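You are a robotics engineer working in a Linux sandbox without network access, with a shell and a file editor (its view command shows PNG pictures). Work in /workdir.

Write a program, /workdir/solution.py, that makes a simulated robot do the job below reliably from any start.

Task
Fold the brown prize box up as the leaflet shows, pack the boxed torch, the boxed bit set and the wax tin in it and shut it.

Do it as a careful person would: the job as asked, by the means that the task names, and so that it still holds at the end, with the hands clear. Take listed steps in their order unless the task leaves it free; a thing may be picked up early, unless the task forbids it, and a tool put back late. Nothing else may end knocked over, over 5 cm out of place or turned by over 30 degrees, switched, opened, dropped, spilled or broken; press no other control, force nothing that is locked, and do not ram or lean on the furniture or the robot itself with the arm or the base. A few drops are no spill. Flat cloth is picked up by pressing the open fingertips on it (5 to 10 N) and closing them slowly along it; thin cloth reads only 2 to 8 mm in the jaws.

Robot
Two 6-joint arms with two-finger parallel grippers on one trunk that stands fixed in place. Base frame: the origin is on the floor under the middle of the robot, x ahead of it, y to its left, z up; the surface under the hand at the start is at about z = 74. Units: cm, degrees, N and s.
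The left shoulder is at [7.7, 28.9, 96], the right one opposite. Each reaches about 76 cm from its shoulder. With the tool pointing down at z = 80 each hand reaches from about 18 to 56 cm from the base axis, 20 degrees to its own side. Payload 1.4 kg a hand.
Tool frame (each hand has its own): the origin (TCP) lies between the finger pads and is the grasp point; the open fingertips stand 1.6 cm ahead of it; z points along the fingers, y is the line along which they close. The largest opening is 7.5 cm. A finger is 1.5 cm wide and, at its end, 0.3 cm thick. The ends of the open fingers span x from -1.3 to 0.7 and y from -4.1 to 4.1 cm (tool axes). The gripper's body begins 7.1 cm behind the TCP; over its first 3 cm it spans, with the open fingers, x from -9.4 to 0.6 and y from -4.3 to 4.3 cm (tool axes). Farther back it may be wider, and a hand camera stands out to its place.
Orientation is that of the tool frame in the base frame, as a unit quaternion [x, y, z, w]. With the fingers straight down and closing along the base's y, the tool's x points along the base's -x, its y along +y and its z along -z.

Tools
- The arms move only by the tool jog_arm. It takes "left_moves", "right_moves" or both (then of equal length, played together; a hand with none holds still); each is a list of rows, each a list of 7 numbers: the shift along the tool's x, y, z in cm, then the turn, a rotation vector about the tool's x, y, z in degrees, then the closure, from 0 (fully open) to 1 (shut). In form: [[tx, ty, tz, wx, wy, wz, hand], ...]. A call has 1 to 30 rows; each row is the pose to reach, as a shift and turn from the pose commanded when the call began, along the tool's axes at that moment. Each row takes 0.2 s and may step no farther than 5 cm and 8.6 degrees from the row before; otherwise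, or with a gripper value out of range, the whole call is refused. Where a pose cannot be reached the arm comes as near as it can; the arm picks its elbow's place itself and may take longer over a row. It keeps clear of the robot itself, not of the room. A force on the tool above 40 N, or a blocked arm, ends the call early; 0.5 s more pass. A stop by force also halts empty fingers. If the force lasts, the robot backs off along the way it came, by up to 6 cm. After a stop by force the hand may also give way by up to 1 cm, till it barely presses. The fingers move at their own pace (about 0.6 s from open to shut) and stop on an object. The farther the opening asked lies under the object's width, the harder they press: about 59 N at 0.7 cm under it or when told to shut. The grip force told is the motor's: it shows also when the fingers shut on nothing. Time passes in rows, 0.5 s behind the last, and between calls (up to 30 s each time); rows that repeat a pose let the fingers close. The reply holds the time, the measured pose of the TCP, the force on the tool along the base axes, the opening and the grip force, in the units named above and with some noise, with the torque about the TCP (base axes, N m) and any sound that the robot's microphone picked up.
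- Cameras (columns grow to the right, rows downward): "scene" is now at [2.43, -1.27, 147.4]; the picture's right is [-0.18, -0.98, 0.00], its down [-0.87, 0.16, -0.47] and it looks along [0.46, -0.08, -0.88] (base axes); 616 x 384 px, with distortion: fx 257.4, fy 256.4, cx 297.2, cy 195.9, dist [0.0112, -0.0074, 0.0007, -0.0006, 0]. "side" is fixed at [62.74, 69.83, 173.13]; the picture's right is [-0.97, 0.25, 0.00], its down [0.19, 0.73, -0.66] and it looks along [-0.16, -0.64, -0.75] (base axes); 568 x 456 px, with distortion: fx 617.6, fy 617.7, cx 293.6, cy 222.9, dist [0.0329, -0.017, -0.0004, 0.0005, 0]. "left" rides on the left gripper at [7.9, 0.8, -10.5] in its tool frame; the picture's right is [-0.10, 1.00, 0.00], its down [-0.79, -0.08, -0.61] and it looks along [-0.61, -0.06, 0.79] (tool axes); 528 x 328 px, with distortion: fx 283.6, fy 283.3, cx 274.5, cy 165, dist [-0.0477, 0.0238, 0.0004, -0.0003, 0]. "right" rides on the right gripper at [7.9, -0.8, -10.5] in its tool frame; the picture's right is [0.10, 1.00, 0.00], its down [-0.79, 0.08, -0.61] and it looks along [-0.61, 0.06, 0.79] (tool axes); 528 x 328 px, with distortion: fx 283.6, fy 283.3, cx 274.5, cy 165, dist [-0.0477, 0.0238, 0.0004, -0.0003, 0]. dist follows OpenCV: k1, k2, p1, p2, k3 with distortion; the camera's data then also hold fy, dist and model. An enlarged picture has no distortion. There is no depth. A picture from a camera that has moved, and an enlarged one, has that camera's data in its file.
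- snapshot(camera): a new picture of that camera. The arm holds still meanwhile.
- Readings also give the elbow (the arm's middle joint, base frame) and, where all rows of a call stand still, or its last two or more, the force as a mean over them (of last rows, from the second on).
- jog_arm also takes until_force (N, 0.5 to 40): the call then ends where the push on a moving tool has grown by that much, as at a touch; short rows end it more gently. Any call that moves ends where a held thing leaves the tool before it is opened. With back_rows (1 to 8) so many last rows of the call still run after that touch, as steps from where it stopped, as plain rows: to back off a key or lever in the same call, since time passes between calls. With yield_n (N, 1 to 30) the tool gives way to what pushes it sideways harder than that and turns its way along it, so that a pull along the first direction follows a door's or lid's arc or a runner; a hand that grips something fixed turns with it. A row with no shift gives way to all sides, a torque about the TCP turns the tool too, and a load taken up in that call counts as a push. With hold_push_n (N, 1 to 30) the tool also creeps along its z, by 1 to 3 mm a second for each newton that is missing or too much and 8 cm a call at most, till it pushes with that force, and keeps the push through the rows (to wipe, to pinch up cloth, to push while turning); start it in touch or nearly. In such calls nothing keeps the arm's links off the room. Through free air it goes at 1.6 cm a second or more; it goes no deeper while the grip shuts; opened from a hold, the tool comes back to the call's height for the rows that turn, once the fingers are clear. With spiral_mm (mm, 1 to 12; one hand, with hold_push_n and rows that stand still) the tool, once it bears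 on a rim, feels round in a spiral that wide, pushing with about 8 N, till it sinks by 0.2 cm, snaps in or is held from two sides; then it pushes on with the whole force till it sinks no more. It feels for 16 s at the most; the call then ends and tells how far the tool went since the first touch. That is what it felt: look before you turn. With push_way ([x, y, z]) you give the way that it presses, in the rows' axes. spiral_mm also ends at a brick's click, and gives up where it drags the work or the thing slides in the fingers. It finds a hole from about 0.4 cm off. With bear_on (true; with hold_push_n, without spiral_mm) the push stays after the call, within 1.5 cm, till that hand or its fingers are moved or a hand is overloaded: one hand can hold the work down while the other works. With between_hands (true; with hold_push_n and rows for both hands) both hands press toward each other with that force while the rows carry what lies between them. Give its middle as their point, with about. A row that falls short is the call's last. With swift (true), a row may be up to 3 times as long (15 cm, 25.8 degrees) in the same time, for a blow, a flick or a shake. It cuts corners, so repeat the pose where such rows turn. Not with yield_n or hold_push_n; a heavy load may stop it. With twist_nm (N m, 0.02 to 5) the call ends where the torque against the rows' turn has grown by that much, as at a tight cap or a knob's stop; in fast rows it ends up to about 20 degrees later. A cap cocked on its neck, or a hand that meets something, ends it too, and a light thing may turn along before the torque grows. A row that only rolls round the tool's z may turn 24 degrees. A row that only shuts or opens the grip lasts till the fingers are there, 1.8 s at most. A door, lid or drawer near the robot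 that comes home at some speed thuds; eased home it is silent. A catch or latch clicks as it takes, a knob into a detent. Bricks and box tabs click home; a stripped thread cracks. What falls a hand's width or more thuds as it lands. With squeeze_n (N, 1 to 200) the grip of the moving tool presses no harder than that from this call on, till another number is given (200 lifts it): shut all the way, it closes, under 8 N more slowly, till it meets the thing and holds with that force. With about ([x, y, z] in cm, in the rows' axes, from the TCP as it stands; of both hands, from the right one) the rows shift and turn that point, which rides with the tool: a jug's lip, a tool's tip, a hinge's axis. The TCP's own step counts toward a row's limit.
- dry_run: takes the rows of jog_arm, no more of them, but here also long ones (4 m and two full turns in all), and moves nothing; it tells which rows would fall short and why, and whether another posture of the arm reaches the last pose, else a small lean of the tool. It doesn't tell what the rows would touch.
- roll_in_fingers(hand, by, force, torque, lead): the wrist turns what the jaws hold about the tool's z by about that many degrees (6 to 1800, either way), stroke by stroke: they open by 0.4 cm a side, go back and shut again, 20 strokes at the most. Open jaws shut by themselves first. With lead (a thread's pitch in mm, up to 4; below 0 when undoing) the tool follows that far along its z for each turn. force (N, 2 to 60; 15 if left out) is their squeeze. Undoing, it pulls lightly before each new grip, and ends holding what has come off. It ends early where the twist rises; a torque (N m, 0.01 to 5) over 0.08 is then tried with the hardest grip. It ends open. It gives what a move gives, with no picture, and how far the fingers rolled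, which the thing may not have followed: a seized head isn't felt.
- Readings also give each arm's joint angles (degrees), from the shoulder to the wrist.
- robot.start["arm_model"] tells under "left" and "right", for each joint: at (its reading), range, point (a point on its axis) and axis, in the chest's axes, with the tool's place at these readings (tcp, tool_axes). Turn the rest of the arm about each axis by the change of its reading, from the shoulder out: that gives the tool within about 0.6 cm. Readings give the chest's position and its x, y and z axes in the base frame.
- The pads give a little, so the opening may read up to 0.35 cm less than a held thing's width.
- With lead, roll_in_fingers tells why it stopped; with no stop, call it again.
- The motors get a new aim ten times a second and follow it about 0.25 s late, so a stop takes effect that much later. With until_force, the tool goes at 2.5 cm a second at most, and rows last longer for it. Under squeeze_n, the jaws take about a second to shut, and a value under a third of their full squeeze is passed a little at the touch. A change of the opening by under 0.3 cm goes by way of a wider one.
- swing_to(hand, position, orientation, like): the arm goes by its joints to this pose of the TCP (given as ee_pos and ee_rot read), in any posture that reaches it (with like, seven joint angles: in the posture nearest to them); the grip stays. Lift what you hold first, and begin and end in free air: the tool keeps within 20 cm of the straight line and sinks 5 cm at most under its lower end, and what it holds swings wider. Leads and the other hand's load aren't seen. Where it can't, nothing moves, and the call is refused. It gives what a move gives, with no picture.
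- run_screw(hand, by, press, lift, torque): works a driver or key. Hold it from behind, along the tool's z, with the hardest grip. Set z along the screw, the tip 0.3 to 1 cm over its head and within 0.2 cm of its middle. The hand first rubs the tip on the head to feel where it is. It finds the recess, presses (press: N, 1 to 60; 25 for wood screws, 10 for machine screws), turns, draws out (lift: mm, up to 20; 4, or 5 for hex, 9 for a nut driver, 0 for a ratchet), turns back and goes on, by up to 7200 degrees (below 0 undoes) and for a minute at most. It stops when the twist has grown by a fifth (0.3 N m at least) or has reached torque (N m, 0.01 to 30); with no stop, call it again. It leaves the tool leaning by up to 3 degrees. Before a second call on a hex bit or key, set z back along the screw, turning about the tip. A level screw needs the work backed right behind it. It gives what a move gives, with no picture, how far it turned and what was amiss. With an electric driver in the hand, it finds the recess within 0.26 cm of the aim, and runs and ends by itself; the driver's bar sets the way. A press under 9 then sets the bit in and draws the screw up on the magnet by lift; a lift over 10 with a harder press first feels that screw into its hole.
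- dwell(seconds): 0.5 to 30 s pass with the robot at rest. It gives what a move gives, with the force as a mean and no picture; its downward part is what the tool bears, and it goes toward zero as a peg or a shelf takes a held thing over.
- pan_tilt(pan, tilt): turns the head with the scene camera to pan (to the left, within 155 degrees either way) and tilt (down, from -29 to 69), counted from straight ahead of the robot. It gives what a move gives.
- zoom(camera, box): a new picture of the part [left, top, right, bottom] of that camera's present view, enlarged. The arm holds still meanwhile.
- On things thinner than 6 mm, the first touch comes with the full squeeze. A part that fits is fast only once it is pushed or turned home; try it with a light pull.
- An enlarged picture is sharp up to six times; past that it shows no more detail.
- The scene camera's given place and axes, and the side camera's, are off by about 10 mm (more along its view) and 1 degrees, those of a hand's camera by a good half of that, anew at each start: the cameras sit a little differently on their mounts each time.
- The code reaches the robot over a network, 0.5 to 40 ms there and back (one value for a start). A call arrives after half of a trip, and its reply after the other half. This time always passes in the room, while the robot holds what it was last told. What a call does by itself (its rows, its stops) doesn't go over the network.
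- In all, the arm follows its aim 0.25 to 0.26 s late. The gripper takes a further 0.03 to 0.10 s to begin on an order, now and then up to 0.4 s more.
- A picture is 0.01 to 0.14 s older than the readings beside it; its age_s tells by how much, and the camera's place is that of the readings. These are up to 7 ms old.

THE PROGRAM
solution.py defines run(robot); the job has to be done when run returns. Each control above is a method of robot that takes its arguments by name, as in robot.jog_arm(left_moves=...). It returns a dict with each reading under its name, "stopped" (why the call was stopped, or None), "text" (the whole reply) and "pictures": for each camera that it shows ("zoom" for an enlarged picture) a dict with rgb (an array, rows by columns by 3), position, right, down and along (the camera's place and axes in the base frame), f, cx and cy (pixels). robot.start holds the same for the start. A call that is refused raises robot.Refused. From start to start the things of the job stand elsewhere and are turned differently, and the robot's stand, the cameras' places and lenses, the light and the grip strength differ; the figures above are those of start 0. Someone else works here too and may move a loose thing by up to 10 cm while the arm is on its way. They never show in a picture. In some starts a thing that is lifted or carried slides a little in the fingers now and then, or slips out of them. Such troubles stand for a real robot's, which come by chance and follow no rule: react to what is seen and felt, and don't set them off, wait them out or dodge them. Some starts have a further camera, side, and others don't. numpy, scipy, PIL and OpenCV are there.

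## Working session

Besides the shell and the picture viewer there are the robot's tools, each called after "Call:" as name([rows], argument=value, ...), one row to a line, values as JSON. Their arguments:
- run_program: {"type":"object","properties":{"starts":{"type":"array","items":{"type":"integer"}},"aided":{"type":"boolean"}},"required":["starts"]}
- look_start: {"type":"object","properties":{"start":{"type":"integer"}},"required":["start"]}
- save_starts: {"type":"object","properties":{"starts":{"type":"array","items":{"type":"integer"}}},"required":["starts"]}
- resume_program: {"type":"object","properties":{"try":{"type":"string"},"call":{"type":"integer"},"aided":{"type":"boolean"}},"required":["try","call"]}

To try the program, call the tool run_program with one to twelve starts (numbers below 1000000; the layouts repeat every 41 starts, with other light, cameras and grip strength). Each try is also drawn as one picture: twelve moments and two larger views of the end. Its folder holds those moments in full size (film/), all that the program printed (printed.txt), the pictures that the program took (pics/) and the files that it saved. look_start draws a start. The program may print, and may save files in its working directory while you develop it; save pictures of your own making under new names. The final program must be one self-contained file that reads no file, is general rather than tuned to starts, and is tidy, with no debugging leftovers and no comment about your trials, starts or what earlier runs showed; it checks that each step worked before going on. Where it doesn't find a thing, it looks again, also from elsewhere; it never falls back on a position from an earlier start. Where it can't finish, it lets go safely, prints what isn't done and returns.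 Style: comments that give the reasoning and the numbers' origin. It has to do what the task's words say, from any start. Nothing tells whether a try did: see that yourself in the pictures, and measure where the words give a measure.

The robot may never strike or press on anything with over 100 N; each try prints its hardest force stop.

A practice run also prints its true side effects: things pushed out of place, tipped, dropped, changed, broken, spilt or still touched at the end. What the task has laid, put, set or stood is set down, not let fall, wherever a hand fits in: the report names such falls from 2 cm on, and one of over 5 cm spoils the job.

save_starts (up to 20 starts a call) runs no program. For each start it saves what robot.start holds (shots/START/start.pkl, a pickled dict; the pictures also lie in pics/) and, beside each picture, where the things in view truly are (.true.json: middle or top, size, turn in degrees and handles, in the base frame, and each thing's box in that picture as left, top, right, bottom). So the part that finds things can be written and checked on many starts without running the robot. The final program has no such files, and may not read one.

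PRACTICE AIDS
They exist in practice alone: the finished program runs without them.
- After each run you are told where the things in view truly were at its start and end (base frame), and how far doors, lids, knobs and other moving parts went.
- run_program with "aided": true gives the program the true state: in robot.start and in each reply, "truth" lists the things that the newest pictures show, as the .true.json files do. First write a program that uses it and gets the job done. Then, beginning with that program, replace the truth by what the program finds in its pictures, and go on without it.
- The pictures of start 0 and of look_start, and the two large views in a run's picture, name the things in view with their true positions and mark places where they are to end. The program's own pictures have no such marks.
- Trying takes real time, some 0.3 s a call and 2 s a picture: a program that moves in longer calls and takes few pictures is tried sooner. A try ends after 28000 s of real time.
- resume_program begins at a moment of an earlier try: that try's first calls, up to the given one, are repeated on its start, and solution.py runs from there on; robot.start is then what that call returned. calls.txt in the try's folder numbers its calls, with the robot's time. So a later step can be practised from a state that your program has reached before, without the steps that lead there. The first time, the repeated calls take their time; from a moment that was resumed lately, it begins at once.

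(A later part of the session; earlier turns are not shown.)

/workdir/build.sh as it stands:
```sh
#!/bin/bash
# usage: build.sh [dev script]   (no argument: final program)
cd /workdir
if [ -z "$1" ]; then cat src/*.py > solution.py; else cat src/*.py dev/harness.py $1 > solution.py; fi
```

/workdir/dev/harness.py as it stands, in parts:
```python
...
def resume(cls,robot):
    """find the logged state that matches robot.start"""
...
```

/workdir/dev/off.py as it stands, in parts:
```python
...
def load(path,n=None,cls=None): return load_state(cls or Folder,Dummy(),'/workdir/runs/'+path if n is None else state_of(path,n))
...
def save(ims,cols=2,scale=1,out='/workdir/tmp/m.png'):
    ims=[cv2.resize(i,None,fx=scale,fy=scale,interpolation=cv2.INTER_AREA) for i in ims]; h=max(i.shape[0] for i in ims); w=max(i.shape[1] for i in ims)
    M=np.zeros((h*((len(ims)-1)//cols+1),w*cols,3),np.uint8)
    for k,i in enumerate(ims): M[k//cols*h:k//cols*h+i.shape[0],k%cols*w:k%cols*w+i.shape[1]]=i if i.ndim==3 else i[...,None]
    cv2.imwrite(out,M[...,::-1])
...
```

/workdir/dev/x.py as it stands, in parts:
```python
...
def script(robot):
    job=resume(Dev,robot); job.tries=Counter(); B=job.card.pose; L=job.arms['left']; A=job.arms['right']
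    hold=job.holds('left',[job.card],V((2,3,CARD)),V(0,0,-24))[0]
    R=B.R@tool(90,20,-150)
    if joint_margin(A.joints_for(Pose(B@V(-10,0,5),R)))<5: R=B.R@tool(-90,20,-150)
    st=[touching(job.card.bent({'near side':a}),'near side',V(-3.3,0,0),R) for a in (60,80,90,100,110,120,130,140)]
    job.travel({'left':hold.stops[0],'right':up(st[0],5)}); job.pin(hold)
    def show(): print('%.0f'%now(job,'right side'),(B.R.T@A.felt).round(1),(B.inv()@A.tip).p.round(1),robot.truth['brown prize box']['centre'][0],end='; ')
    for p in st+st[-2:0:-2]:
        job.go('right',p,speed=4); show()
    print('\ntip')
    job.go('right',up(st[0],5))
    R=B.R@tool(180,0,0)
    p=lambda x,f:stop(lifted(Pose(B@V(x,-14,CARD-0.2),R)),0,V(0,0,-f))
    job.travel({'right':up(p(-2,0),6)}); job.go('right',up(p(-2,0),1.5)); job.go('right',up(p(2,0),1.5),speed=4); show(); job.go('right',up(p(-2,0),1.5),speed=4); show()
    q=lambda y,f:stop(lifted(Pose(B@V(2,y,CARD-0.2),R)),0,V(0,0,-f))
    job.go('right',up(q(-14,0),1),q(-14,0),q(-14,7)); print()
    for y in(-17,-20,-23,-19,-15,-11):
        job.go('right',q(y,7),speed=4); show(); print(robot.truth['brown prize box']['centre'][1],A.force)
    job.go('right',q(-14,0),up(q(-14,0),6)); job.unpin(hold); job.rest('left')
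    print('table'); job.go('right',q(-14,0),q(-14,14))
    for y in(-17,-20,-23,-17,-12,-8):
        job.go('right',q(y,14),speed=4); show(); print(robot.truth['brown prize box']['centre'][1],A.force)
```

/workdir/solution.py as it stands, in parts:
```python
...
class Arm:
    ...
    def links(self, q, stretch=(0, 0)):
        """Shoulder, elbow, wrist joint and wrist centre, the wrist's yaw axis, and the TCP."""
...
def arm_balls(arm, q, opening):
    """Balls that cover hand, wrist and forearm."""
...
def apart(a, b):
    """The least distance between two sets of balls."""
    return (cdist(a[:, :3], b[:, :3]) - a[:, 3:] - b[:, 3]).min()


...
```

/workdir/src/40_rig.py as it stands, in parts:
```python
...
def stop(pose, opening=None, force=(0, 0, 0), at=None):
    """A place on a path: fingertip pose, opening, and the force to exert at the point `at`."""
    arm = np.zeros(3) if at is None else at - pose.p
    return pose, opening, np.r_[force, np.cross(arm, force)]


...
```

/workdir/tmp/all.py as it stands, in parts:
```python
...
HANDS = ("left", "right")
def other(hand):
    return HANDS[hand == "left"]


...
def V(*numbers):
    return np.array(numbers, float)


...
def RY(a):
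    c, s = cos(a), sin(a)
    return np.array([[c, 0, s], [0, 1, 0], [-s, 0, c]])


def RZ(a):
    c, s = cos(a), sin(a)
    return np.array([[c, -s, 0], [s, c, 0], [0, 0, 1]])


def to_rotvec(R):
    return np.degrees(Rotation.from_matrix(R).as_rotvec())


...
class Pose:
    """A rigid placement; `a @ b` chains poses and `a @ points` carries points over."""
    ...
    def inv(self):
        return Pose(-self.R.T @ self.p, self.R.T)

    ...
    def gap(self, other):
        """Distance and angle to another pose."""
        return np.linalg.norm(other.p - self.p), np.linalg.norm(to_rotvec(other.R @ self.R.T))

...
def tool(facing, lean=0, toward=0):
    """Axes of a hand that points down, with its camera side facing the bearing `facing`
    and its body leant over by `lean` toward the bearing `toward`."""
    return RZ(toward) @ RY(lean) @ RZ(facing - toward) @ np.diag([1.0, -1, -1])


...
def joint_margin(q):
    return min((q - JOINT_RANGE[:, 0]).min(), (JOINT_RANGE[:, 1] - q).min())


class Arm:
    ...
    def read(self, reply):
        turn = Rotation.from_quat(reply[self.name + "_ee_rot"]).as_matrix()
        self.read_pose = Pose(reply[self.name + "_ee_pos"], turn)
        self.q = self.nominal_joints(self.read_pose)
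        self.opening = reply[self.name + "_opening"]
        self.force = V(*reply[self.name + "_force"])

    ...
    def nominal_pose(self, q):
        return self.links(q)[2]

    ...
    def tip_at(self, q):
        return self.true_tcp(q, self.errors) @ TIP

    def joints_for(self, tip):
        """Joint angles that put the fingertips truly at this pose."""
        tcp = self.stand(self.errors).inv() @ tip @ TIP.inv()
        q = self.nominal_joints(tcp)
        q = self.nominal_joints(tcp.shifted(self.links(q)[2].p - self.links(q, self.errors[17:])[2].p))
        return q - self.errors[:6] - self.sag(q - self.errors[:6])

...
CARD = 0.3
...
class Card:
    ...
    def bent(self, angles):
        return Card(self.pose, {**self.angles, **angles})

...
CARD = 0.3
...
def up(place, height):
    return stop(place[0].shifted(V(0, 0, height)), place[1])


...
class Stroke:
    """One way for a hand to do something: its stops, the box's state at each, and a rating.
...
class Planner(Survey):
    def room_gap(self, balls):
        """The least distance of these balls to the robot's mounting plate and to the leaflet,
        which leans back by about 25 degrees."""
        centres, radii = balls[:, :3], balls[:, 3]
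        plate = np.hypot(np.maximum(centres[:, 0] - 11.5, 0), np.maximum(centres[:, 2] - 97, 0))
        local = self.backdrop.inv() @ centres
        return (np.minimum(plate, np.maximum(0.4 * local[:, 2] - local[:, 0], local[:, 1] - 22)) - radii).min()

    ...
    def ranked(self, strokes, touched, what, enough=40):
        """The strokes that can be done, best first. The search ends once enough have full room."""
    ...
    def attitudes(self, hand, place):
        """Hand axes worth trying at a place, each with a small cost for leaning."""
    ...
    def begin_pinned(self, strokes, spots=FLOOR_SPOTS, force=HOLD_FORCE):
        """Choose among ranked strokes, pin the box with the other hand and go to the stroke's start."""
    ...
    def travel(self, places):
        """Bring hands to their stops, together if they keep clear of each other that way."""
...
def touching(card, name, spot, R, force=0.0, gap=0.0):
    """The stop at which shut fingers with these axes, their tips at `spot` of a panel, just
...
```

Call:
resume_program(try="runs/034_start16", call=120, aided=true)

```text
start 16: the program crashed; ended at 249 s after 2 calls; force stops 0; side effects: none; picture: runs/037_start16/film.png
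truly, at the start (base frame, cm): brown prize box middle [40.1, -11.9, 74.1], turned -177.0 degrees; boxed torch middle [54.6, 19.0, 75.3], turned -179.0 degrees; brown prize box inside top [40.1, -12.1, 74.3], turned -177.0 degrees; boxed bit set middle [30.2, 15.0, 75.0], turned -155.0 degrees; wax tin middle [40.4, 21.6, 75.0], turned 174.0 degrees; brown prize box right side middle [29.4, -12.4, 74.1], turned to 0.0 degrees (shut 90.0, open 0.0); brown prize box right front ear middle [29.0, -2.5, 74.1], turned to -0.0 degrees (shut 90.0, open 0.0); brown prize box right back ear middle [29.8, -22.0, 74.1], turned to 0.0 degrees (shut 90.0, open 0.0); brown prize box front wall middle [39.7, -2.2, 74.1], turned to -0.0 degrees (shut 90.0, open 0.0); steel ball middle [37.3, 32.0, 75.9], turned -90.0 degrees; brown prize box wall top middle [39.5, 0.2, 74.1], turned to 0.0 degrees (shut 90.0, open 0.0); brown prize box inner wall middle [39.4, 2.5, 74.1], turned to 0.0 degrees (shut 90.0, open 0.0); steel ball middle [37.3, 36.0, 75.9], turned -90.0 degrees; brown prize box back wall middle [40.5, -21.6, 74.1], turned to -0.0 degrees (shut 90.0, open 0.0); teal cell middle [41.5, 33.8, 75.7], turned -90.0 degrees; thumb nut middle [30.2, 39.5, 74.6], turned -90.0 degrees
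truly, at the end (base frame, cm): brown prize box middle [39.3, -12.0, 74.2], turned 179.0 degrees; boxed torch middle [54.6, 19.0, 75.3], turned -179.0 degrees; brown prize box inside top [39.3, -12.2, 74.3], turned 179.0 degrees; boxed bit set middle [30.2, 15.0, 75.0], turned -155.0 degrees; wax tin middle [40.4, 21.6, 75.0], turned 174.0 degrees; brown prize box front wall middle [39.5, -2.3, 74.2], turned to 0.3 degrees (shut 90.0, open 0.0); brown prize box left side middle [50.0, -12.3, 74.2], turned to 0.3 degrees (shut 90.0, open 0.0); brown prize box wall top middle [39.6, 0.1, 74.2], turned to -0.0 degrees (shut 90.0, open 0.0); brown prize box right side middle [30.2, -11.8, 76.2], turned to 76.5 degrees (shut 90.0, open 0.0); brown prize box left front ear middle [50.2, -2.4, 74.2], turned to 0.3 degrees (shut 90.0, open 0.0); brown prize box inner wall middle [39.7, 2.5, 74.2], turned to -0.0 degrees (shut 90.0, open 0.0); brown prize box right front ear middle [30.4, -1.9, 76.1], turned to -0.2 degrees (shut 90.0, open 0.0); brown prize box back wall middle [39.0, -21.7, 74.2], turned to 0.1 degrees (shut 90.0, open 0.0); brown prize box left back ear middle [49.7, -21.9, 74.2], turned to 0.2 degrees (shut 90.0, open 0.0); brown prize box right back ear middle [29.9, -21.4, 76.1], turned to -0.1 degrees (shut 90.0, open 0.0); brown prize box right lid wing middle [29.1, -30.9, 74.2], turned to 0.2 degrees (shut 90.0, open 0.0)
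truly, parts that move: brown prize box right side turns from 90 (shut) to 0 (open) degrees: 0 at the start, 0 to 76.5 on the way, 76.5 at the end; brown prize box right front ear turns from 90 (shut) to 0 (open) degrees: -0 at the start, -0.2 to -0 on the way, -0.2 at the end; brown prize box right back ear turns from 90 (shut) to 0 (open) degrees: 0 at the start, -0.1 to 0 on the way, -0.1 at the end; brown prize box front wall turns from 90 (shut) to 0 (open) degrees: -0 at the start, -0 to 0.3 on the way, 0.3 at the end; brown prize box wall top turns from 90 (shut) to 0 (open) degrees: 0 at the start, 0 to 0 on the way, -0 at the end; brown prize box inner wall turns from 90 (shut) to 0 (open) degrees: 0 at the start, 0 to 0 on the way, -0 at the end; brown prize box back wall turns from 90 (shut) to 0 (open) degrees: -0 at the start, -0 to 0.1 on the way, 0.1 at the end; brown prize box right lid wing turns from 90 (shut) to 0 (open) degrees: 0.2 at the start, 0.2 to 0.2 on the way, 0.2 at the end
resumed 034_start16 120
  >>[122] right hand out of reach, approached as far as the arm can: row 10 (row 10: the arm would meet the other arm; short by 1.4 cm and 4.0 degrees)
end call 122 t 248.9 cpu 1
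Traceback (most recent call last):
  File "solution.py", line 1542, in run
    try: script(robot)
         ~~~~~~^^^^^^^
  File "solution.py", line 1628, in script
    job.travel({'left':hold.stops[0],'right':up(st[0],5)}); job.pin(hold)
    ~~~~~~~~~~^^^^^^^^^^^^^^^^^^^^^^^^^^^^^^^^^^^^^^^^^^^^
  File "solution.py", line 999, in travel
    self.run({hand: path})
    ~~~~~~~~^^^^^^^^^^^^^^
  File "solution.py", line 676, in run
    raise Trouble("a move was stopped (%s)" % why)
<run_path>.Trouble: a move was stopped (out of reach)
```

```bash
cd /workdir; python - <<'E'
p='dev/x.py'; s=open(p).read()
a=s.index("    hold=job.holds"); b=s.index("    def show")
s=s[:a]+'''    cards=[job.card.bent({'near side':a}) for a in (60,80,90,100,110,120,130,140)]; ks=[]
    for R,cost in job.attitudes('right',B@V(-10,0,4)):
        st=[touching(c,'near side',V(-3.0,0,0),R) for c in cards]
        ks.append(Stroke('right',[up(st[0],5),*st],[cards[0],*cards],cost))
    k,hold=job.begin_pinned(job.ranked(ks,['near side'],''),V((4,2,CARD),(6,0,CARD)),V(0,0,-24)); st=k.stops[1:]
'''+s[b:]
s=s.replace("B@V(2,y,CARD-0.2)","B@V(4,y-2,CARD-0.2)").replace("-19,-15,-11","-19,-16,-13")
open(p,'w').write(s)
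E
./build.sh dev/x.py; python dev/mock0.py 16 34 120 2>&1| sed -n '1p;$p' | cut -c1-100
```

```text
<0.94 r[-11   0]z[-2 -2] l[4 2]z[0 3]> 0 [-0.  0.  0.] [-11.3  -0.4   1.7] 40.1; 0 [-0. -0.  0.] [-9
mock ok 58.29999999999999 35
```

Call:
resume_program(try="runs/034_start16", call=120, aided=true)

```text
start 16: the program crashed; ended at 246 s after 1 calls; force stops 0; side effects: none; picture: runs/038_start16/film.png
truly, at the start (base frame, cm): brown prize box middle [40.1, -11.9, 74.1], turned -177.0 degrees; boxed torch middle [54.6, 19.0, 75.3], turned -179.0 degrees; brown prize box inside top [40.1, -12.1, 74.3], turned -177.0 degrees; boxed bit set middle [30.2, 15.0, 75.0], turned -155.0 degrees; wax tin middle [40.4, 21.6, 75.0], turned 174.0 degrees; brown prize box right side middle [29.4, -12.4, 74.1], turned to 0.0 degrees (shut 90.0, open 0.0); brown prize box right front ear middle [29.0, -2.5, 74.1], turned to -0.0 degrees (shut 90.0, open 0.0); brown prize box right back ear middle [29.8, -22.0, 74.1], turned to 0.0 degrees (shut 90.0, open 0.0); brown prize box front wall middle [39.7, -2.2, 74.1], turned to -0.0 degrees (shut 90.0, open 0.0); steel ball middle [37.3, 32.0, 75.9], turned -90.0 degrees; brown prize box wall top middle [39.5, 0.2, 74.1], turned to 0.0 degrees (shut 90.0, open 0.0); brown prize box inner wall middle [39.4, 2.5, 74.1], turned to 0.0 degrees (shut 90.0, open 0.0); steel ball middle [37.3, 36.0, 75.9], turned -90.0 degrees; brown prize box back wall middle [40.5, -21.6, 74.1], turned to -0.0 degrees (shut 90.0, open 0.0); teal cell middle [41.5, 33.8, 75.7], turned -90.0 degrees; thumb nut middle [30.2, 39.5, 74.6], turned -90.0 degrees
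truly, at the end (base frame, cm): brown prize box middle [39.3, -12.0, 74.2], turned 179.0 degrees; boxed torch middle [54.6, 19.0, 75.3], turned -179.0 degrees; brown prize box inside top [39.3, -12.2, 74.3], turned 179.0 degrees; boxed bit set middle [30.2, 15.0, 75.0], turned -155.0 degrees; wax tin middle [40.4, 21.6, 75.0], turned 174.0 degrees; brown prize box right side middle [30.2, -11.8, 76.2], turned to 76.5 degrees (shut 90.0, open 0.0); brown prize box right back ear middle [29.9, -21.4, 76.1], turned to -0.1 degrees (shut 90.0, open 0.0); brown prize box left side middle [50.0, -12.3, 74.2], turned to 0.3 degrees (shut 90.0, open 0.0); brown prize box front wall middle [39.5, -2.3, 74.2], turned to 0.3 degrees (shut 90.0, open 0.0); brown prize box left front ear middle [50.2, -2.4, 74.2], turned to 0.3 degrees (shut 90.0, open 0.0); brown prize box wall top middle [39.6, 0.1, 74.2], turned to -0.0 degrees (shut 90.0, open 0.0); brown prize box right front ear middle [30.4, -1.9, 76.1], turned to -0.2 degrees (shut 90.0, open 0.0); brown prize box inner wall middle [39.7, 2.5, 74.2], turned to -0.0 degrees (shut 90.0, open 0.0); brown prize box back wall middle [39.0, -21.7, 74.2], turned to 0.1 degrees (shut 90.0, open 0.0); brown prize box left back ear middle [49.7, -21.9, 74.2], turned to 0.2 degrees (shut 90.0, open 0.0); brown prize box right lid wing middle [29.1, -30.9, 74.2], turned to 0.2 degrees (shut 90.0, open 0.0)
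truly, parts that move: brown prize box right side turns from 90 (shut) to 0 (open) degrees: 0 at the start, 0 to 76.5 on the way, 76.5 at the end; brown prize box right front ear turns from 90 (shut) to 0 (open) degrees: -0 at the start, -0.2 to -0 on the way, -0.2 at the end; brown prize box right back ear turns from 90 (shut) to 0 (open) degrees: 0 at the start, -0.1 to 0 on the way, -0.1 at the end; brown prize box front wall turns from 90 (shut) to 0 (open) degrees: -0 at the start, -0 to 0.3 on the way, 0.3 at the end; brown prize box wall top turns from 90 (shut) to 0 (open) degrees: 0 at the start, 0 to 0 on the way, -0 at the end; brown prize box inner wall turns from 90 (shut) to 0 (open) degrees: 0 at the start, 0 to 0 on the way, -0 at the end; brown prize box back wall turns from 90 (shut) to 0 (open) degrees: -0 at the start, -0 to 0.1 on the way, 0.1 at the end; brown prize box right lid wing turns from 90 (shut) to 0 (open) degrees: 0.2 at the start, 0.2 to 0.2 on the way, 0.2 at the end
resumed 034_start16 120
<0.94 r[-11   0]z[-2 -2] l[4 2]z[0 3]>   >>[121] right hand out of reach, approached as far as the arm can: row 22 (row 22: the arm would meet the robot's body; short by 0.4 cm and 2.0 degrees)
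end call 121 t 246.3 cpu 2
Traceback (most recent call last):
  File "solution.py", line 1542, in run
    try: script(robot)
         ~~~~~~^^^^^^^
  File "solution.py", line 1628, in script
    k,hold=job.begin_pinned(job.ranked(ks,['near side'],''),V((4,2,CARD),(6,0,CARD)),V(0,0,-24)); st=k.stops[1:]
           ~~~~~~~~~~~~~~~~^^^^^^^^^^^^^^^^^^^^^^^^^^^^^^^^^^^^^^^^^^^^^^^^^^^^^^^^^^^^^^^^^^^^^
  File "solution.py", line 955, in begin_pinned
    self.travel({hold.hand: hold.stops[0], stroke.hand: stroke.stops[0]})
    ~~~~~~~~~~~^^^^^^^^^^^^^^^^^^^^^^^^^^^^^^^^^^^^^^^^^^^^^^^^^^^^^^^^^^
  File "solution.py", line 997, in travel
    return self.run(paths)
           ~~~~~~~~^^^^^^^
  File "solution.py", line 676, in run
    raise Trouble("a move was stopped (%s)" % why)
<run_path>.Trouble: a move was stopped (out of reach)
```

```bash
cd /workdir; cat > tmp/t.py <<'E'
import sys;sys.path.insert(0,'/workdir/dev')
from off import *
j=load(38,121); a=j.arms['right']; print(a.q, a.read_pose.p, a.read_pose.R.T); print(a.links(a.q)[0]); b=arm_balls(a,a.q,0)[24:]; print(b[np.argsort(b[:,0]-b[:,3])[:8]])
j=load(37,122); B=[arm_balls(a,a.q,0) for a in j.arms.values()]; print(apart(*B))
for a in j.arms.values(): a.errors*=0
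B=[arm_balls(a,a.q,0) for a in j.arms.values()]; D=cdist(B[0][:,:3],B[1][:,:3])-B[0][:,3:]-B[1][:,3]; print(D.min(),np.unravel_index(D.argmin(),D.shape))
E
python tmp/t.py | cut -c1-170; ls runs/038_start16/film | tail -2; grep -l dry_run runs/*/solution.py
```

```text
[ 48.57  -1.34 145.45  17.41  -1.74 -80.82] [ 27.84 -12.58  83.18] [[ 0.63 -0.77 -0.02]
 [-0.74 -0.6  -0.32]
 [ 0.23  0.22 -0.95]]
[[  7.32 -28.5   96.  ]
 [  6.92 -28.96 122.39]
 [ 19.64 -14.55 106.06]
 [ 21.19 -12.79  99.04]]
[[  6.84 -29.63 122.16   3.8 ]
 [  8.86 -27.19 119.4    3.8 ]
 [ 10.88 -24.75 116.64   3.8 ]
 [ 12.9  -22.3  113.87   3.8 ]
 [ 14.92 -19.86 111.11   3.8 ]
 [ 16.94 -17.42 108.35   3.8 ]
 [ 18.96 -14.97 105.59   3.8 ]
 [ 17.77 -11.08  89.24   1.7 ]]
2.510386922653255
1.8501441892380632 (np.int64(42), np.int64(41))
10_246s.png
11_246s.png
runs/003_start0/solution.py
runs/005_start16/solution.py
runs/005_start2/solution.py
runs/005_start5/solution.py
runs/008_start16/solution.py
```

```bash
cd /workdir; grep -h -i "short\|reach" runs/00[358]*/printed.txt | cut -c1-330 | sort | uniq | shuf -n 5 --random-source=build.sh; cat > dev/x.py <<'E'
class Dev(Aided,Job): pass
def script(robot):
    job=resume(Dev,robot); rng=np.random.default_rng(1); out=[]; t0=_time.time()
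    def test(h,q):
        a=job.arms[h]; st=a.commanded.inv(); rows=[]
        for qq in np.linspace(a.aim,q,7)[1:]:
            p=st@a.nominal_pose(qq); rows.append([*p.p,*to_rotvec(p.R),0.5])
        try: r=robot.dry_run(**{h+'_moves':np.array(rows).tolist()})
        except robot.Refused as e: return
        out.append((h,np.linspace(a.aim,q,7)[1:],job.arms[other(h)].q.copy(),r['text'] if isinstance(r,dict) else r))
    def sample(h,lo,hi):
        a=job.arms[h]
        while True:
            P=Pose(rng.uniform(lo,hi),tool(rng.uniform(-180,180),rng.uniform(0,50),rng.uniform(-180,180))); q=a.joints_for(P)
            if joint_margin(q)>5: return q
    for h in HANDS:
        n=0
        while n<45:
            q=sample(h,V(20,-40,75),V(36,30,95)); b=arm_balls(job.arms[h],q,4)[:42]
            d=(np.hypot(np.maximum(b[:,0]-11.5,0),np.maximum(b[:,2]-97,0))-b[:,3]).min()
            if -1<d<7: test(h,q); n+=1
    print(len(out),_time.time()-t0)
    for k in range(4):
        while True:
            q=sample('left',V(30,-15,84),V(42,0,88))
            if job.room_gap(arm_balls(job.arms['left'],q,0))>8: break
        job.travel({'left':stop(job.arms['left'].tip_at(q),0)}); n=0
        while n<25:
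            q=sample('right',V(25,-25,75),V(48,5,95)); b=arm_balls(job.arms['right'],q,4)
            if 0<apart(b,arm_balls(job.arms['left'],job.arms['left'].q,0))<5 and job.room_gap(b)>7: test('right',q); n+=1
    pickle.dump(out,open('dry.pkl','wb')); print(len(out),_time.time()-t0); print(out[0][3][:300])
E
./build.sh dev/x.py; python dev/mock0.py 16 34 120 2>&1| tail -1 | cut -c1-100
```

```text
limit [ 37.5 -13.2  82.3] wrist [ 37.5 -11.7  99.5] (row 17: the arm would meet the other arm; short by 0.6 cm and 0.0 deg
limit [ 25. -22.  77.] wrist [ 21.9 -18.9  93.6] (row 17: the arm would meet the robot's body; short by 0.7 cm and 0.0 
limit [37.5 -9.2 82.3] wrist [41.9 -9.2 98.9] (row 25: the arm would meet the other arm; short by 0.7 cm and 0.0 deg
left hand would fall short: row 1, 2 (row 1: joint 4 at its end (1 is at the shoulder); short by 76.9 cm and 0.0 degrees; no clear posture reaches the last pose from here)
left hand would fall short: row 1, 2 (row 1: joint 4 at its end (1 is at the shoulder); short by 76.8 cm and 0.0 degrees; no clear posture reaches the last pose from here)
mock ok 17.2 194
```

Call:
resume_program(try="runs/034_start16", call=120, aided=true)

```text
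start 16: the program ran to its end; ended at 257 s after 194 calls; force stops 0; side effects: none; picture: runs/039_start16/film.png
truly, at the start (base frame, cm): brown prize box middle [40.1, -11.9, 74.1], turned -177.0 degrees; boxed torch middle [54.6, 19.0, 75.3], turned -179.0 degrees; brown prize box inside top [40.1, -12.1, 74.3], turned -177.0 degrees; boxed bit set middle [30.2, 15.0, 75.0], turned -155.0 degrees; wax tin middle [40.4, 21.6, 75.0], turned 174.0 degrees; brown prize box right side middle [29.4, -12.4, 74.1], turned to 0.0 degrees (shut 90.0, open 0.0); brown prize box right front ear middle [29.0, -2.5, 74.1], turned to -0.0 degrees (shut 90.0, open 0.0); brown prize box right back ear middle [29.8, -22.0, 74.1], turned to 0.0 degrees (shut 90.0, open 0.0); brown prize box front wall middle [39.7, -2.2, 74.1], turned to -0.0 degrees (shut 90.0, open 0.0); steel ball middle [37.3, 32.0, 75.9], turned -90.0 degrees; brown prize box wall top middle [39.5, 0.2, 74.1], turned to 0.0 degrees (shut 90.0, open 0.0); brown prize box inner wall middle [39.4, 2.5, 74.1], turned to 0.0 degrees (shut 90.0, open 0.0); steel ball middle [37.3, 36.0, 75.9], turned -90.0 degrees; brown prize box back wall middle [40.5, -21.6, 74.1], turned to -0.0 degrees (shut 90.0, open 0.0); teal cell middle [41.5, 33.8, 75.7], turned -90.0 degrees; thumb nut middle [30.2, 39.5, 74.6], turned -90.0 degrees
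truly, at the end (base frame, cm): brown prize box middle [39.3, -12.0, 74.2], turned 179.0 degrees; boxed torch middle [54.6, 19.0, 75.3], turned -179.0 degrees; brown prize box inside top [39.3, -12.2, 74.3], turned 179.0 degrees; boxed bit set middle [30.2, 15.0, 75.0], turned -155.0 degrees; wax tin middle [40.4, 21.6, 75.0], turned 174.0 degrees; brown prize box front wall middle [39.5, -2.3, 74.2], turned to 0.3 degrees (shut 90.0, open 0.0); brown prize box wall top middle [39.6, 0.1, 74.2], turned to -0.0 degrees (shut 90.0, open 0.0); brown prize box inner wall middle [39.7, 2.5, 74.2], turned to -0.0 degrees (shut 90.0, open 0.0); brown prize box right front ear middle [30.4, -1.9, 76.1], turned to -0.2 degrees (shut 90.0, open 0.0); brown prize box left front ear middle [50.2, -2.4, 74.2], turned to 0.3 degrees (shut 90.0, open 0.0); brown prize box right side middle [30.2, -11.8, 76.2], turned to 76.5 degrees (shut 90.0, open 0.0); brown prize box left side middle [50.0, -12.3, 74.2], turned to 0.3 degrees (shut 90.0, open 0.0); brown prize box back wall middle [39.0, -21.7, 74.2], turned to 0.1 degrees (shut 90.0, open 0.0); brown prize box right back ear middle [29.9, -21.4, 76.1], turned to -0.1 degrees (shut 90.0, open 0.0); brown prize box left back ear middle [49.7, -21.9, 74.2], turned to 0.2 degrees (shut 90.0, open 0.0); box leaflet middle [65.8, -14.1, 87.3], turned -95.0 degrees
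truly, parts that move: brown prize box right side turns from 90 (shut) to 0 (open) degrees: 0 at the start, 0 to 76.5 on the way, 76.5 at the end; brown prize box right front ear turns from 90 (shut) to 0 (open) degrees: -0 at the start, -0.2 to -0 on the way, -0.2 at the end; brown prize box right back ear turns from 90 (shut) to 0 (open) degrees: 0 at the start, -0.1 to 0 on the way, -0.1 at the end; brown prize box front wall turns from 90 (shut) to 0 (open) degrees: -0 at the start, -0 to 0.3 on the way, 0.3 at the end; brown prize box wall top turns from 90 (shut) to 0 (open) degrees: 0 at the start, 0 to 0 on the way, -0 at the end; brown prize box inner wall turns from 90 (shut) to 0 (open) degrees: 0 at the start, 0 to 0 on the way, -0 at the end; brown prize box back wall turns from 90 (shut) to 0 (open) degrees: -0 at the start, -0 to 0.1 on the way, 0.1 at the end; brown prize box right lid wing turns from 90 (shut) to 0 (open) degrees: 0.2 at the start, 0.2 to 0.2 on the way, 0.2 at the end
resumed 034_start16 120
90 20.649120092391968
190 59.49758005142212
every row is in reach
end call 314 t 256.6 cpu 2
```

```bash
cd /workdir; cat > tmp/t.py <<'E'
import sys;sys.path.insert(0,'/workdir/dev')
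from off import *
import re
j=load(34,120)
for a in j.arms.values(): a.errors*=0
D=pickle.load(open('/workdir/runs/039_start16/dry.pkl','rb'))
print(Counter(re.sub(r'[\d.,]+| +',' ',d[3].split('(')[-1].split(';')[0]) for d in D))
for name,part in (('body',D[:90]),('other arm',D[90:])):
    rows=[]
    for h,Q,mq,t in part:
        a=j.arms[h]; hit=name in t; q=Q[-1]
        if hit:
            m=re.search(r'\(row (\d+):.*short by ([\d.]+) cm',t); k=int(m[1])-1; prev=Q[k]-(Q[1]-Q[0]); 
            q=Q[k]+(prev-Q[k])*min(1,float(m[2])/a.nominal_pose(prev).gap(a.nominal_pose(Q[k]))[0])
        elif 'every' not in t: continue
        b=arm_balls(a,q,4)
        if name=='body':
            d=(np.hypot(np.maximum(b[:,0]-11.5,0),np.maximum(b[:,2]-97,0))-b[:,3]); i=d.argmin(); rows.append((round(d[i],1),hit,h[0],int(i),b[i,:3].round().astype(int).tolist()))
        else:
            c=arm_balls(j.arms['left'],mq,0); d=cdist(b[:,:3],c[:,:3])-b[:,3:]-c[:,3]; rows.append((round(d.min(),1),hit,*map(int,np.unravel_index(d.argmin(),d.shape))))
    rows.sort(); print(name,'hits',sum(r[1] for r in rows))
    print(' hit:',*[(float(r[0]),*r[2:]) for r in rows if r[1]][::-1][:22]); print(' free:',*[(float(r[0]),*r[2:]) for r in rows if not r[1]][:10])
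E
python tmp/t.py | tr -d ,
```

```text
Counter({'every row is in reach': 152 'row  : the arm would meet the other arm': 19 "row  : the arm would meet the robot's body": 11 '  is at the shoulder)': 8})
body hits 11
 hit: (6.4 'r' 38 [20 18 88]) (5.9 'r' 38 [19 21 89]) (4.9 'r' 38 [18 -2 90]) (4.4 'l' 36 [18 -14 87]) (4.1 'r' 42 [19 -18 101]) (3.9 'l' 39 [19 -1 96]) (3.6 'r' 38 [17 21 91]) (3.4 'l' 24 [17 -8 87]) (3.2 'r' 42 [17 -19 102]) (2.6 'l' 36 [16 10 89]) (0.1 'r' 45 [15 8 99])
 free: (-2.1 'l' 39 [13 -14 97]) (-0.8 'l' 24 [13 -10 92]) (-0.5 'r' 24 [13 -6 94]) (-0.4 'l' 36 [13 -12 91]) (-0.3 'l' 30 [13 -3 97]) (0.1 'l' 24 [14 5 92]) (0.4 'l' 24 [14 11 94]) (0.4 'l' 42 [16 16 98]) (0.4 'r' 38 [14 18 97]) (0.5 'r' 24 [14 -3 95])
other arm hits 19
 hit: (2.4 38 41) (2.0 42 41) (2.0 41 42) (1.9 42 41) (1.9 42 41) (1.6 41 42) (1.5 32 41) (1.5 32 41) (1.4 42 41) (1.0 42 41) (0.9 41 41) (0.7 41 41) (0.6 41 41) (0.4 41 41) (0.3 41 41) (0.2 38 41) (-0.1 40 41) (-0.1 24 41) (-0.6 29 41)
 free: (-0.8 23 23) (-0.4 24 30) (-0.4 24 38) (-0.3 32 8) (-0.2 11 29) (-0.2 11 38) (0.0 40 38) (-0.0 40 41) (0.1 16 23) (0.2 41 41)
```

```bash
cd /workdir; cat > tmp/t.py <<'E'
import sys;sys.path.insert(0,'/workdir/dev')
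from off import *
import re
j=load(34,120)
for a in j.arms.values(): a.errors*=0
D=pickle.load(open('/workdir/runs/039_start16/dry.pkl','rb'))
H=[('right',V(48.57,-1.34,145.45,17.41,-1.74,-80.82))];F=[]
for h,Q,mq,t in D[:90]:
    a=j.arms[h]
    if 'body' in t:
        m=re.search(r'\(row (\d+):.*short by ([\d.]+) cm',t); k=int(m[1])-1; prev=Q[k]-(Q[1]-Q[0])
        H.append((h,Q[k]+(prev-Q[k])*min(1,float(m[2])/a.nominal_pose(prev).gap(a.nominal_pose(Q[k]))[0])))
    elif 'every' in t: F.append((h,Q[-1]))
def info(h,q):
    a=j.arms[h]; b=arm_balls(a,q,4)[:42]; c=b[:,:3]-a.foot; c[:,2]-=np.clip(c[:,2],-7,0); d=np.linalg.norm(c,axis=1)-b[:,3]; i=d.argmin()
    return round(float(d[i]),1),int(i),b[i,:3].round(),h[0],q.round()
for r in sorted((info(*x) for x in H),key=lambda r:r[0]): print(*r)
print()
for r in sorted((info(*x) for x in F),key=lambda r:r[0])[:8]: print(*r)
E
python tmp/t.py | tr -d ,
```

```text
11.6 24 [ 20. -30.  91.] r [ 44.   6. 157.  11. -24. -42.]
16.7 39 [ 20. -16.  96.] r [ 45.  -3. 162. -20.  17. -70.]
17.1 24 [ 21. -18.  94.] r [ 61.  12. 129.  34.  -8. -30.]
18.7 30 [21. 16. 91.] l [-57.  10. 134.  42.  12.  73.]
19.8 39 [ 21. -13.  99.] r [ 49.  -1. 145.  17.  -2. -81.]
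26.9 30 [22.  6. 90.] l [-68.  31. 112.  50.  30.  64.]
31.8 24 [24.  1. 92.] l [-71.  46.  83.  52.  12.  31.]
32.5 39 [24. -1. 97.] l [-60.  25. 121.  -0.  18. -74.]
35.2 24 [24.  2. 92.] r [ 71.  54.  66.  59. -10. -27.]
37.5 24 [23.  6. 95.] r [ 75.  57.  55.  66. -11. -29.]
44.7 39 [22. 15. 96.] r [ 70.  47.  85.  10.  -0. -62.]
51.2 39 [18. 23. 88.] r [ 77.  73.  51.  26. -37. -89.]

8.4 24 [ 15. -26.  95.] r [ 54.  -7. 145.  36. -21. -15.]
9.7 24 [16. 36. 90.] l [ 11. -48. 163.  25. -32.  42.]
10.0 24 [ 18. -28.  96.] r [ 13. -14. 138.  39. -44.  18.]
10.4 32 [ 18. -31.  91.] r [ 16. -17. 157.  37. -21. -59.]
10.4 24 [ 18. -34.  95.] r [ -2.  -9. 141.  34.  -7. -16.]
10.8 32 [ 18. -26.  96.] r [ 28. -22. 145.  56.   4. -76.]
11.3 24 [ 19. -31.  89.] r [ 18.  11. 142.  24.  -3. -22.]
11.8 24 [17. 22. 93.] l [-28.  11. 133.  39.  13. -16.]
```

```bash
cd /workdir; cat >> tmp/t.py <<'E'
print('-----')
im=np.full((560,1120,3),255,np.uint8)
def draw(h,q,c,t):
    a=j.arms[h]; b=arm_balls(a,q,4); J=a.links(q)[0]
    b=np.vstack([b,np.c_[np.linspace(J[0],J[1],6),[3.5]*6]])
    for x,y,z,r in b:
        if x-r<24:
            cv2.circle(im,(int((x+5)*8),int((135-z)*8)),int(r*8),c,t)
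            if z-r<100: cv2.circle(im,(int(720-y*8),int((45-x)*8)),int(r*8),c,t)
for x in F: draw(*x,(200,200,200),-1)
cols=[(255,0,0),(0,160,0),(0,0,255),(200,120,0),(160,0,160),(0,150,150)]
for k,x in enumerate(H[:1]+H[1::2][:5]): draw(*x,cols[k%6],1)
save([im],1)
E
python tmp/t.py >/dev/null; python - <<'E'
import pickle
D=pickle.load(open('/workdir/runs/039_start16/dry.pkl','rb'))
for d in D:
    if 'body' in d[3]: print(d[1][-1].round(),d[3][28:].replace("the arm would meet the robot's body;",'')[:90])
E
```

```text
[-74.  48.  83.  51.  12.  32.] row 6 (row 6:  short by 2.1 cm and 4.0 degrees; no clear posture reaches the last pose fro
[-73.  34. 111.  49.  31.  68.] row 6 (row 6:  short by 2.9 cm and 10.0 degrees; no clear posture reaches the last pose fr
[-60.  11. 135.  41.  13.  76.] row 6 (row 6:  short by 1.1 cm and 5.0 degrees; no clear posture reaches the last pose fro
[-64.  27. 122.  -4.  19. -78.] row 6 (row 6:  short by 3.2 cm and 2.0 degrees; no clear posture reaches the last pose fro
[ 63.  12. 130.  33.  -8. -31.]  row 6 (row 6:  short by 0.9 cm and 2.0 degrees; no clear posture reaches the last pose fr
[ 48.  -2. 163. -23.  17. -72.]  row 6 (row 6:  short by 1.3 cm and 4.0 degrees; no clear posture reaches the last pose fr
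[ 76.  58.  54.  65. -12. -30.]  row 6 (row 6:  short by 1.2 cm and 2.0 degrees; no clear posture reaches the last pose fr
[ 79.  75.  50.  25. -37. -90.]  row 6 (row 6:  short by 1.8 cm and 3.0 degrees; no clear posture reaches the last pose fr
[ 76.  58.  64.  59. -11. -29.]  row 6 (row 6:  short by 4.6 cm and 7.0 degrees; no clear posture reaches the last pose fr
[ 76.  51.  84.   7.  -0. -65.]  row 6 (row 6:  short by 5.5 cm and 9.0 degrees; no clear posture reaches the last pose fr
[ 50.   8. 161.   6. -26. -46.]  row 6 (row 6:  short by 1.5 cm and 10.0 degrees; no clear posture reaches the last pose f
```

View /workdir/tmp/m.png

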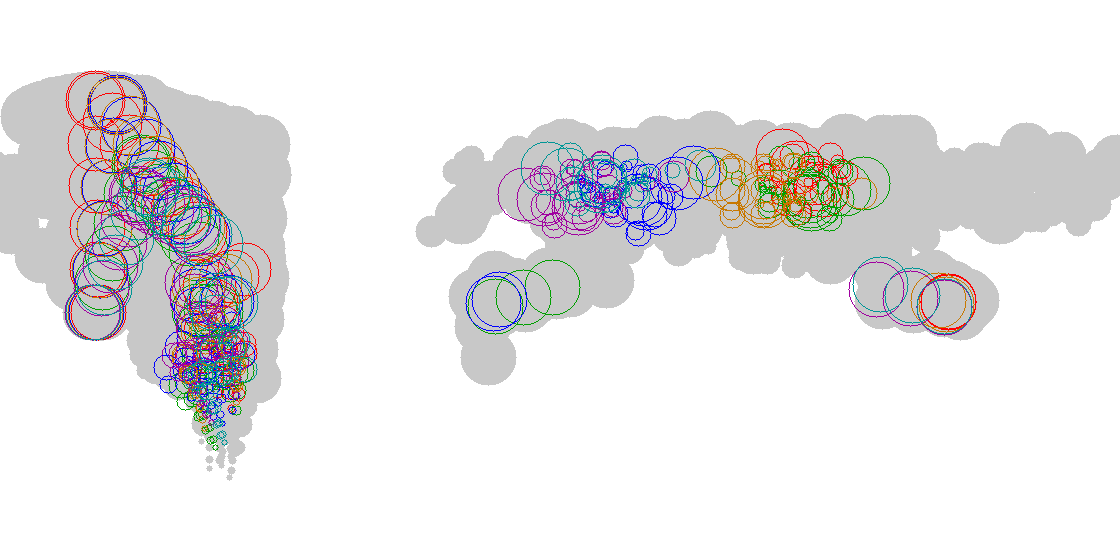

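```bash
cd /workdir; sed -i '/^def info/,$d' tmp/t.py; cat >> tmp/t.py <<'E'
def frames(h,q):
    a=j.arms[h]; J,ax,tcp=a.links(q); R=RZ(q[0])
    return dict(tool=tcp@Pose((0,0,-10)),pitch=Pose(J[3],R@RY(q[1]+q[2]+q[3]-90)),fore=Pose(J[2],R@RY(q[1]+q[2]-90)))
G=np.array(list(product(np.arange(-12,12.1,1),repeat=3)))
for name in('tool','pitch','fore'):
    best=[]
    for top in(92,96,100,105,110,130):
        def dist(S):
            P=np.array([frames(*x)[name]@G for x in S]); return np.hypot(np.maximum(P[...,0]-10,0),np.maximum(P[...,2]-top,0))
        dh,df=dist(H),dist(F); sc=(df<np.percentile(dh,75,axis=0)).sum(0); i=sc.argmin(); best.append((sc[i],top,G[i],np.sort(dh[:,i]).round(1),np.sort(df[:,i])[:6].round(1)))
    print(name,*min(best,key=lambda b:b[0]))
E
python tmp/t.py
```

```text
tool 6 92 [-12.   4.  -5.] [ 3.   5.   5.3  5.8  6.1  6.8  7.4  7.6  7.9  8.3 12.6 20.8] [3.9 5.  6.1 6.3 6.7 6.7]
pitch 7 92 [-6.  2.  7.] [ 8.5 14.5 15.9 16.4 16.4 16.6 17.2 17.2 17.9 19.1 19.7 21.7] [12.9 13.6 15.1 15.4 16.3 17. ]
fore 7 100 [-5.  3. 12.] [ 8.9 15.4 16.2 17.1 19.7 20.3 20.6 20.9 20.9 21.2 22.6 23.2] [14.3 15.1 17.1 17.3 17.4 17.7]
```

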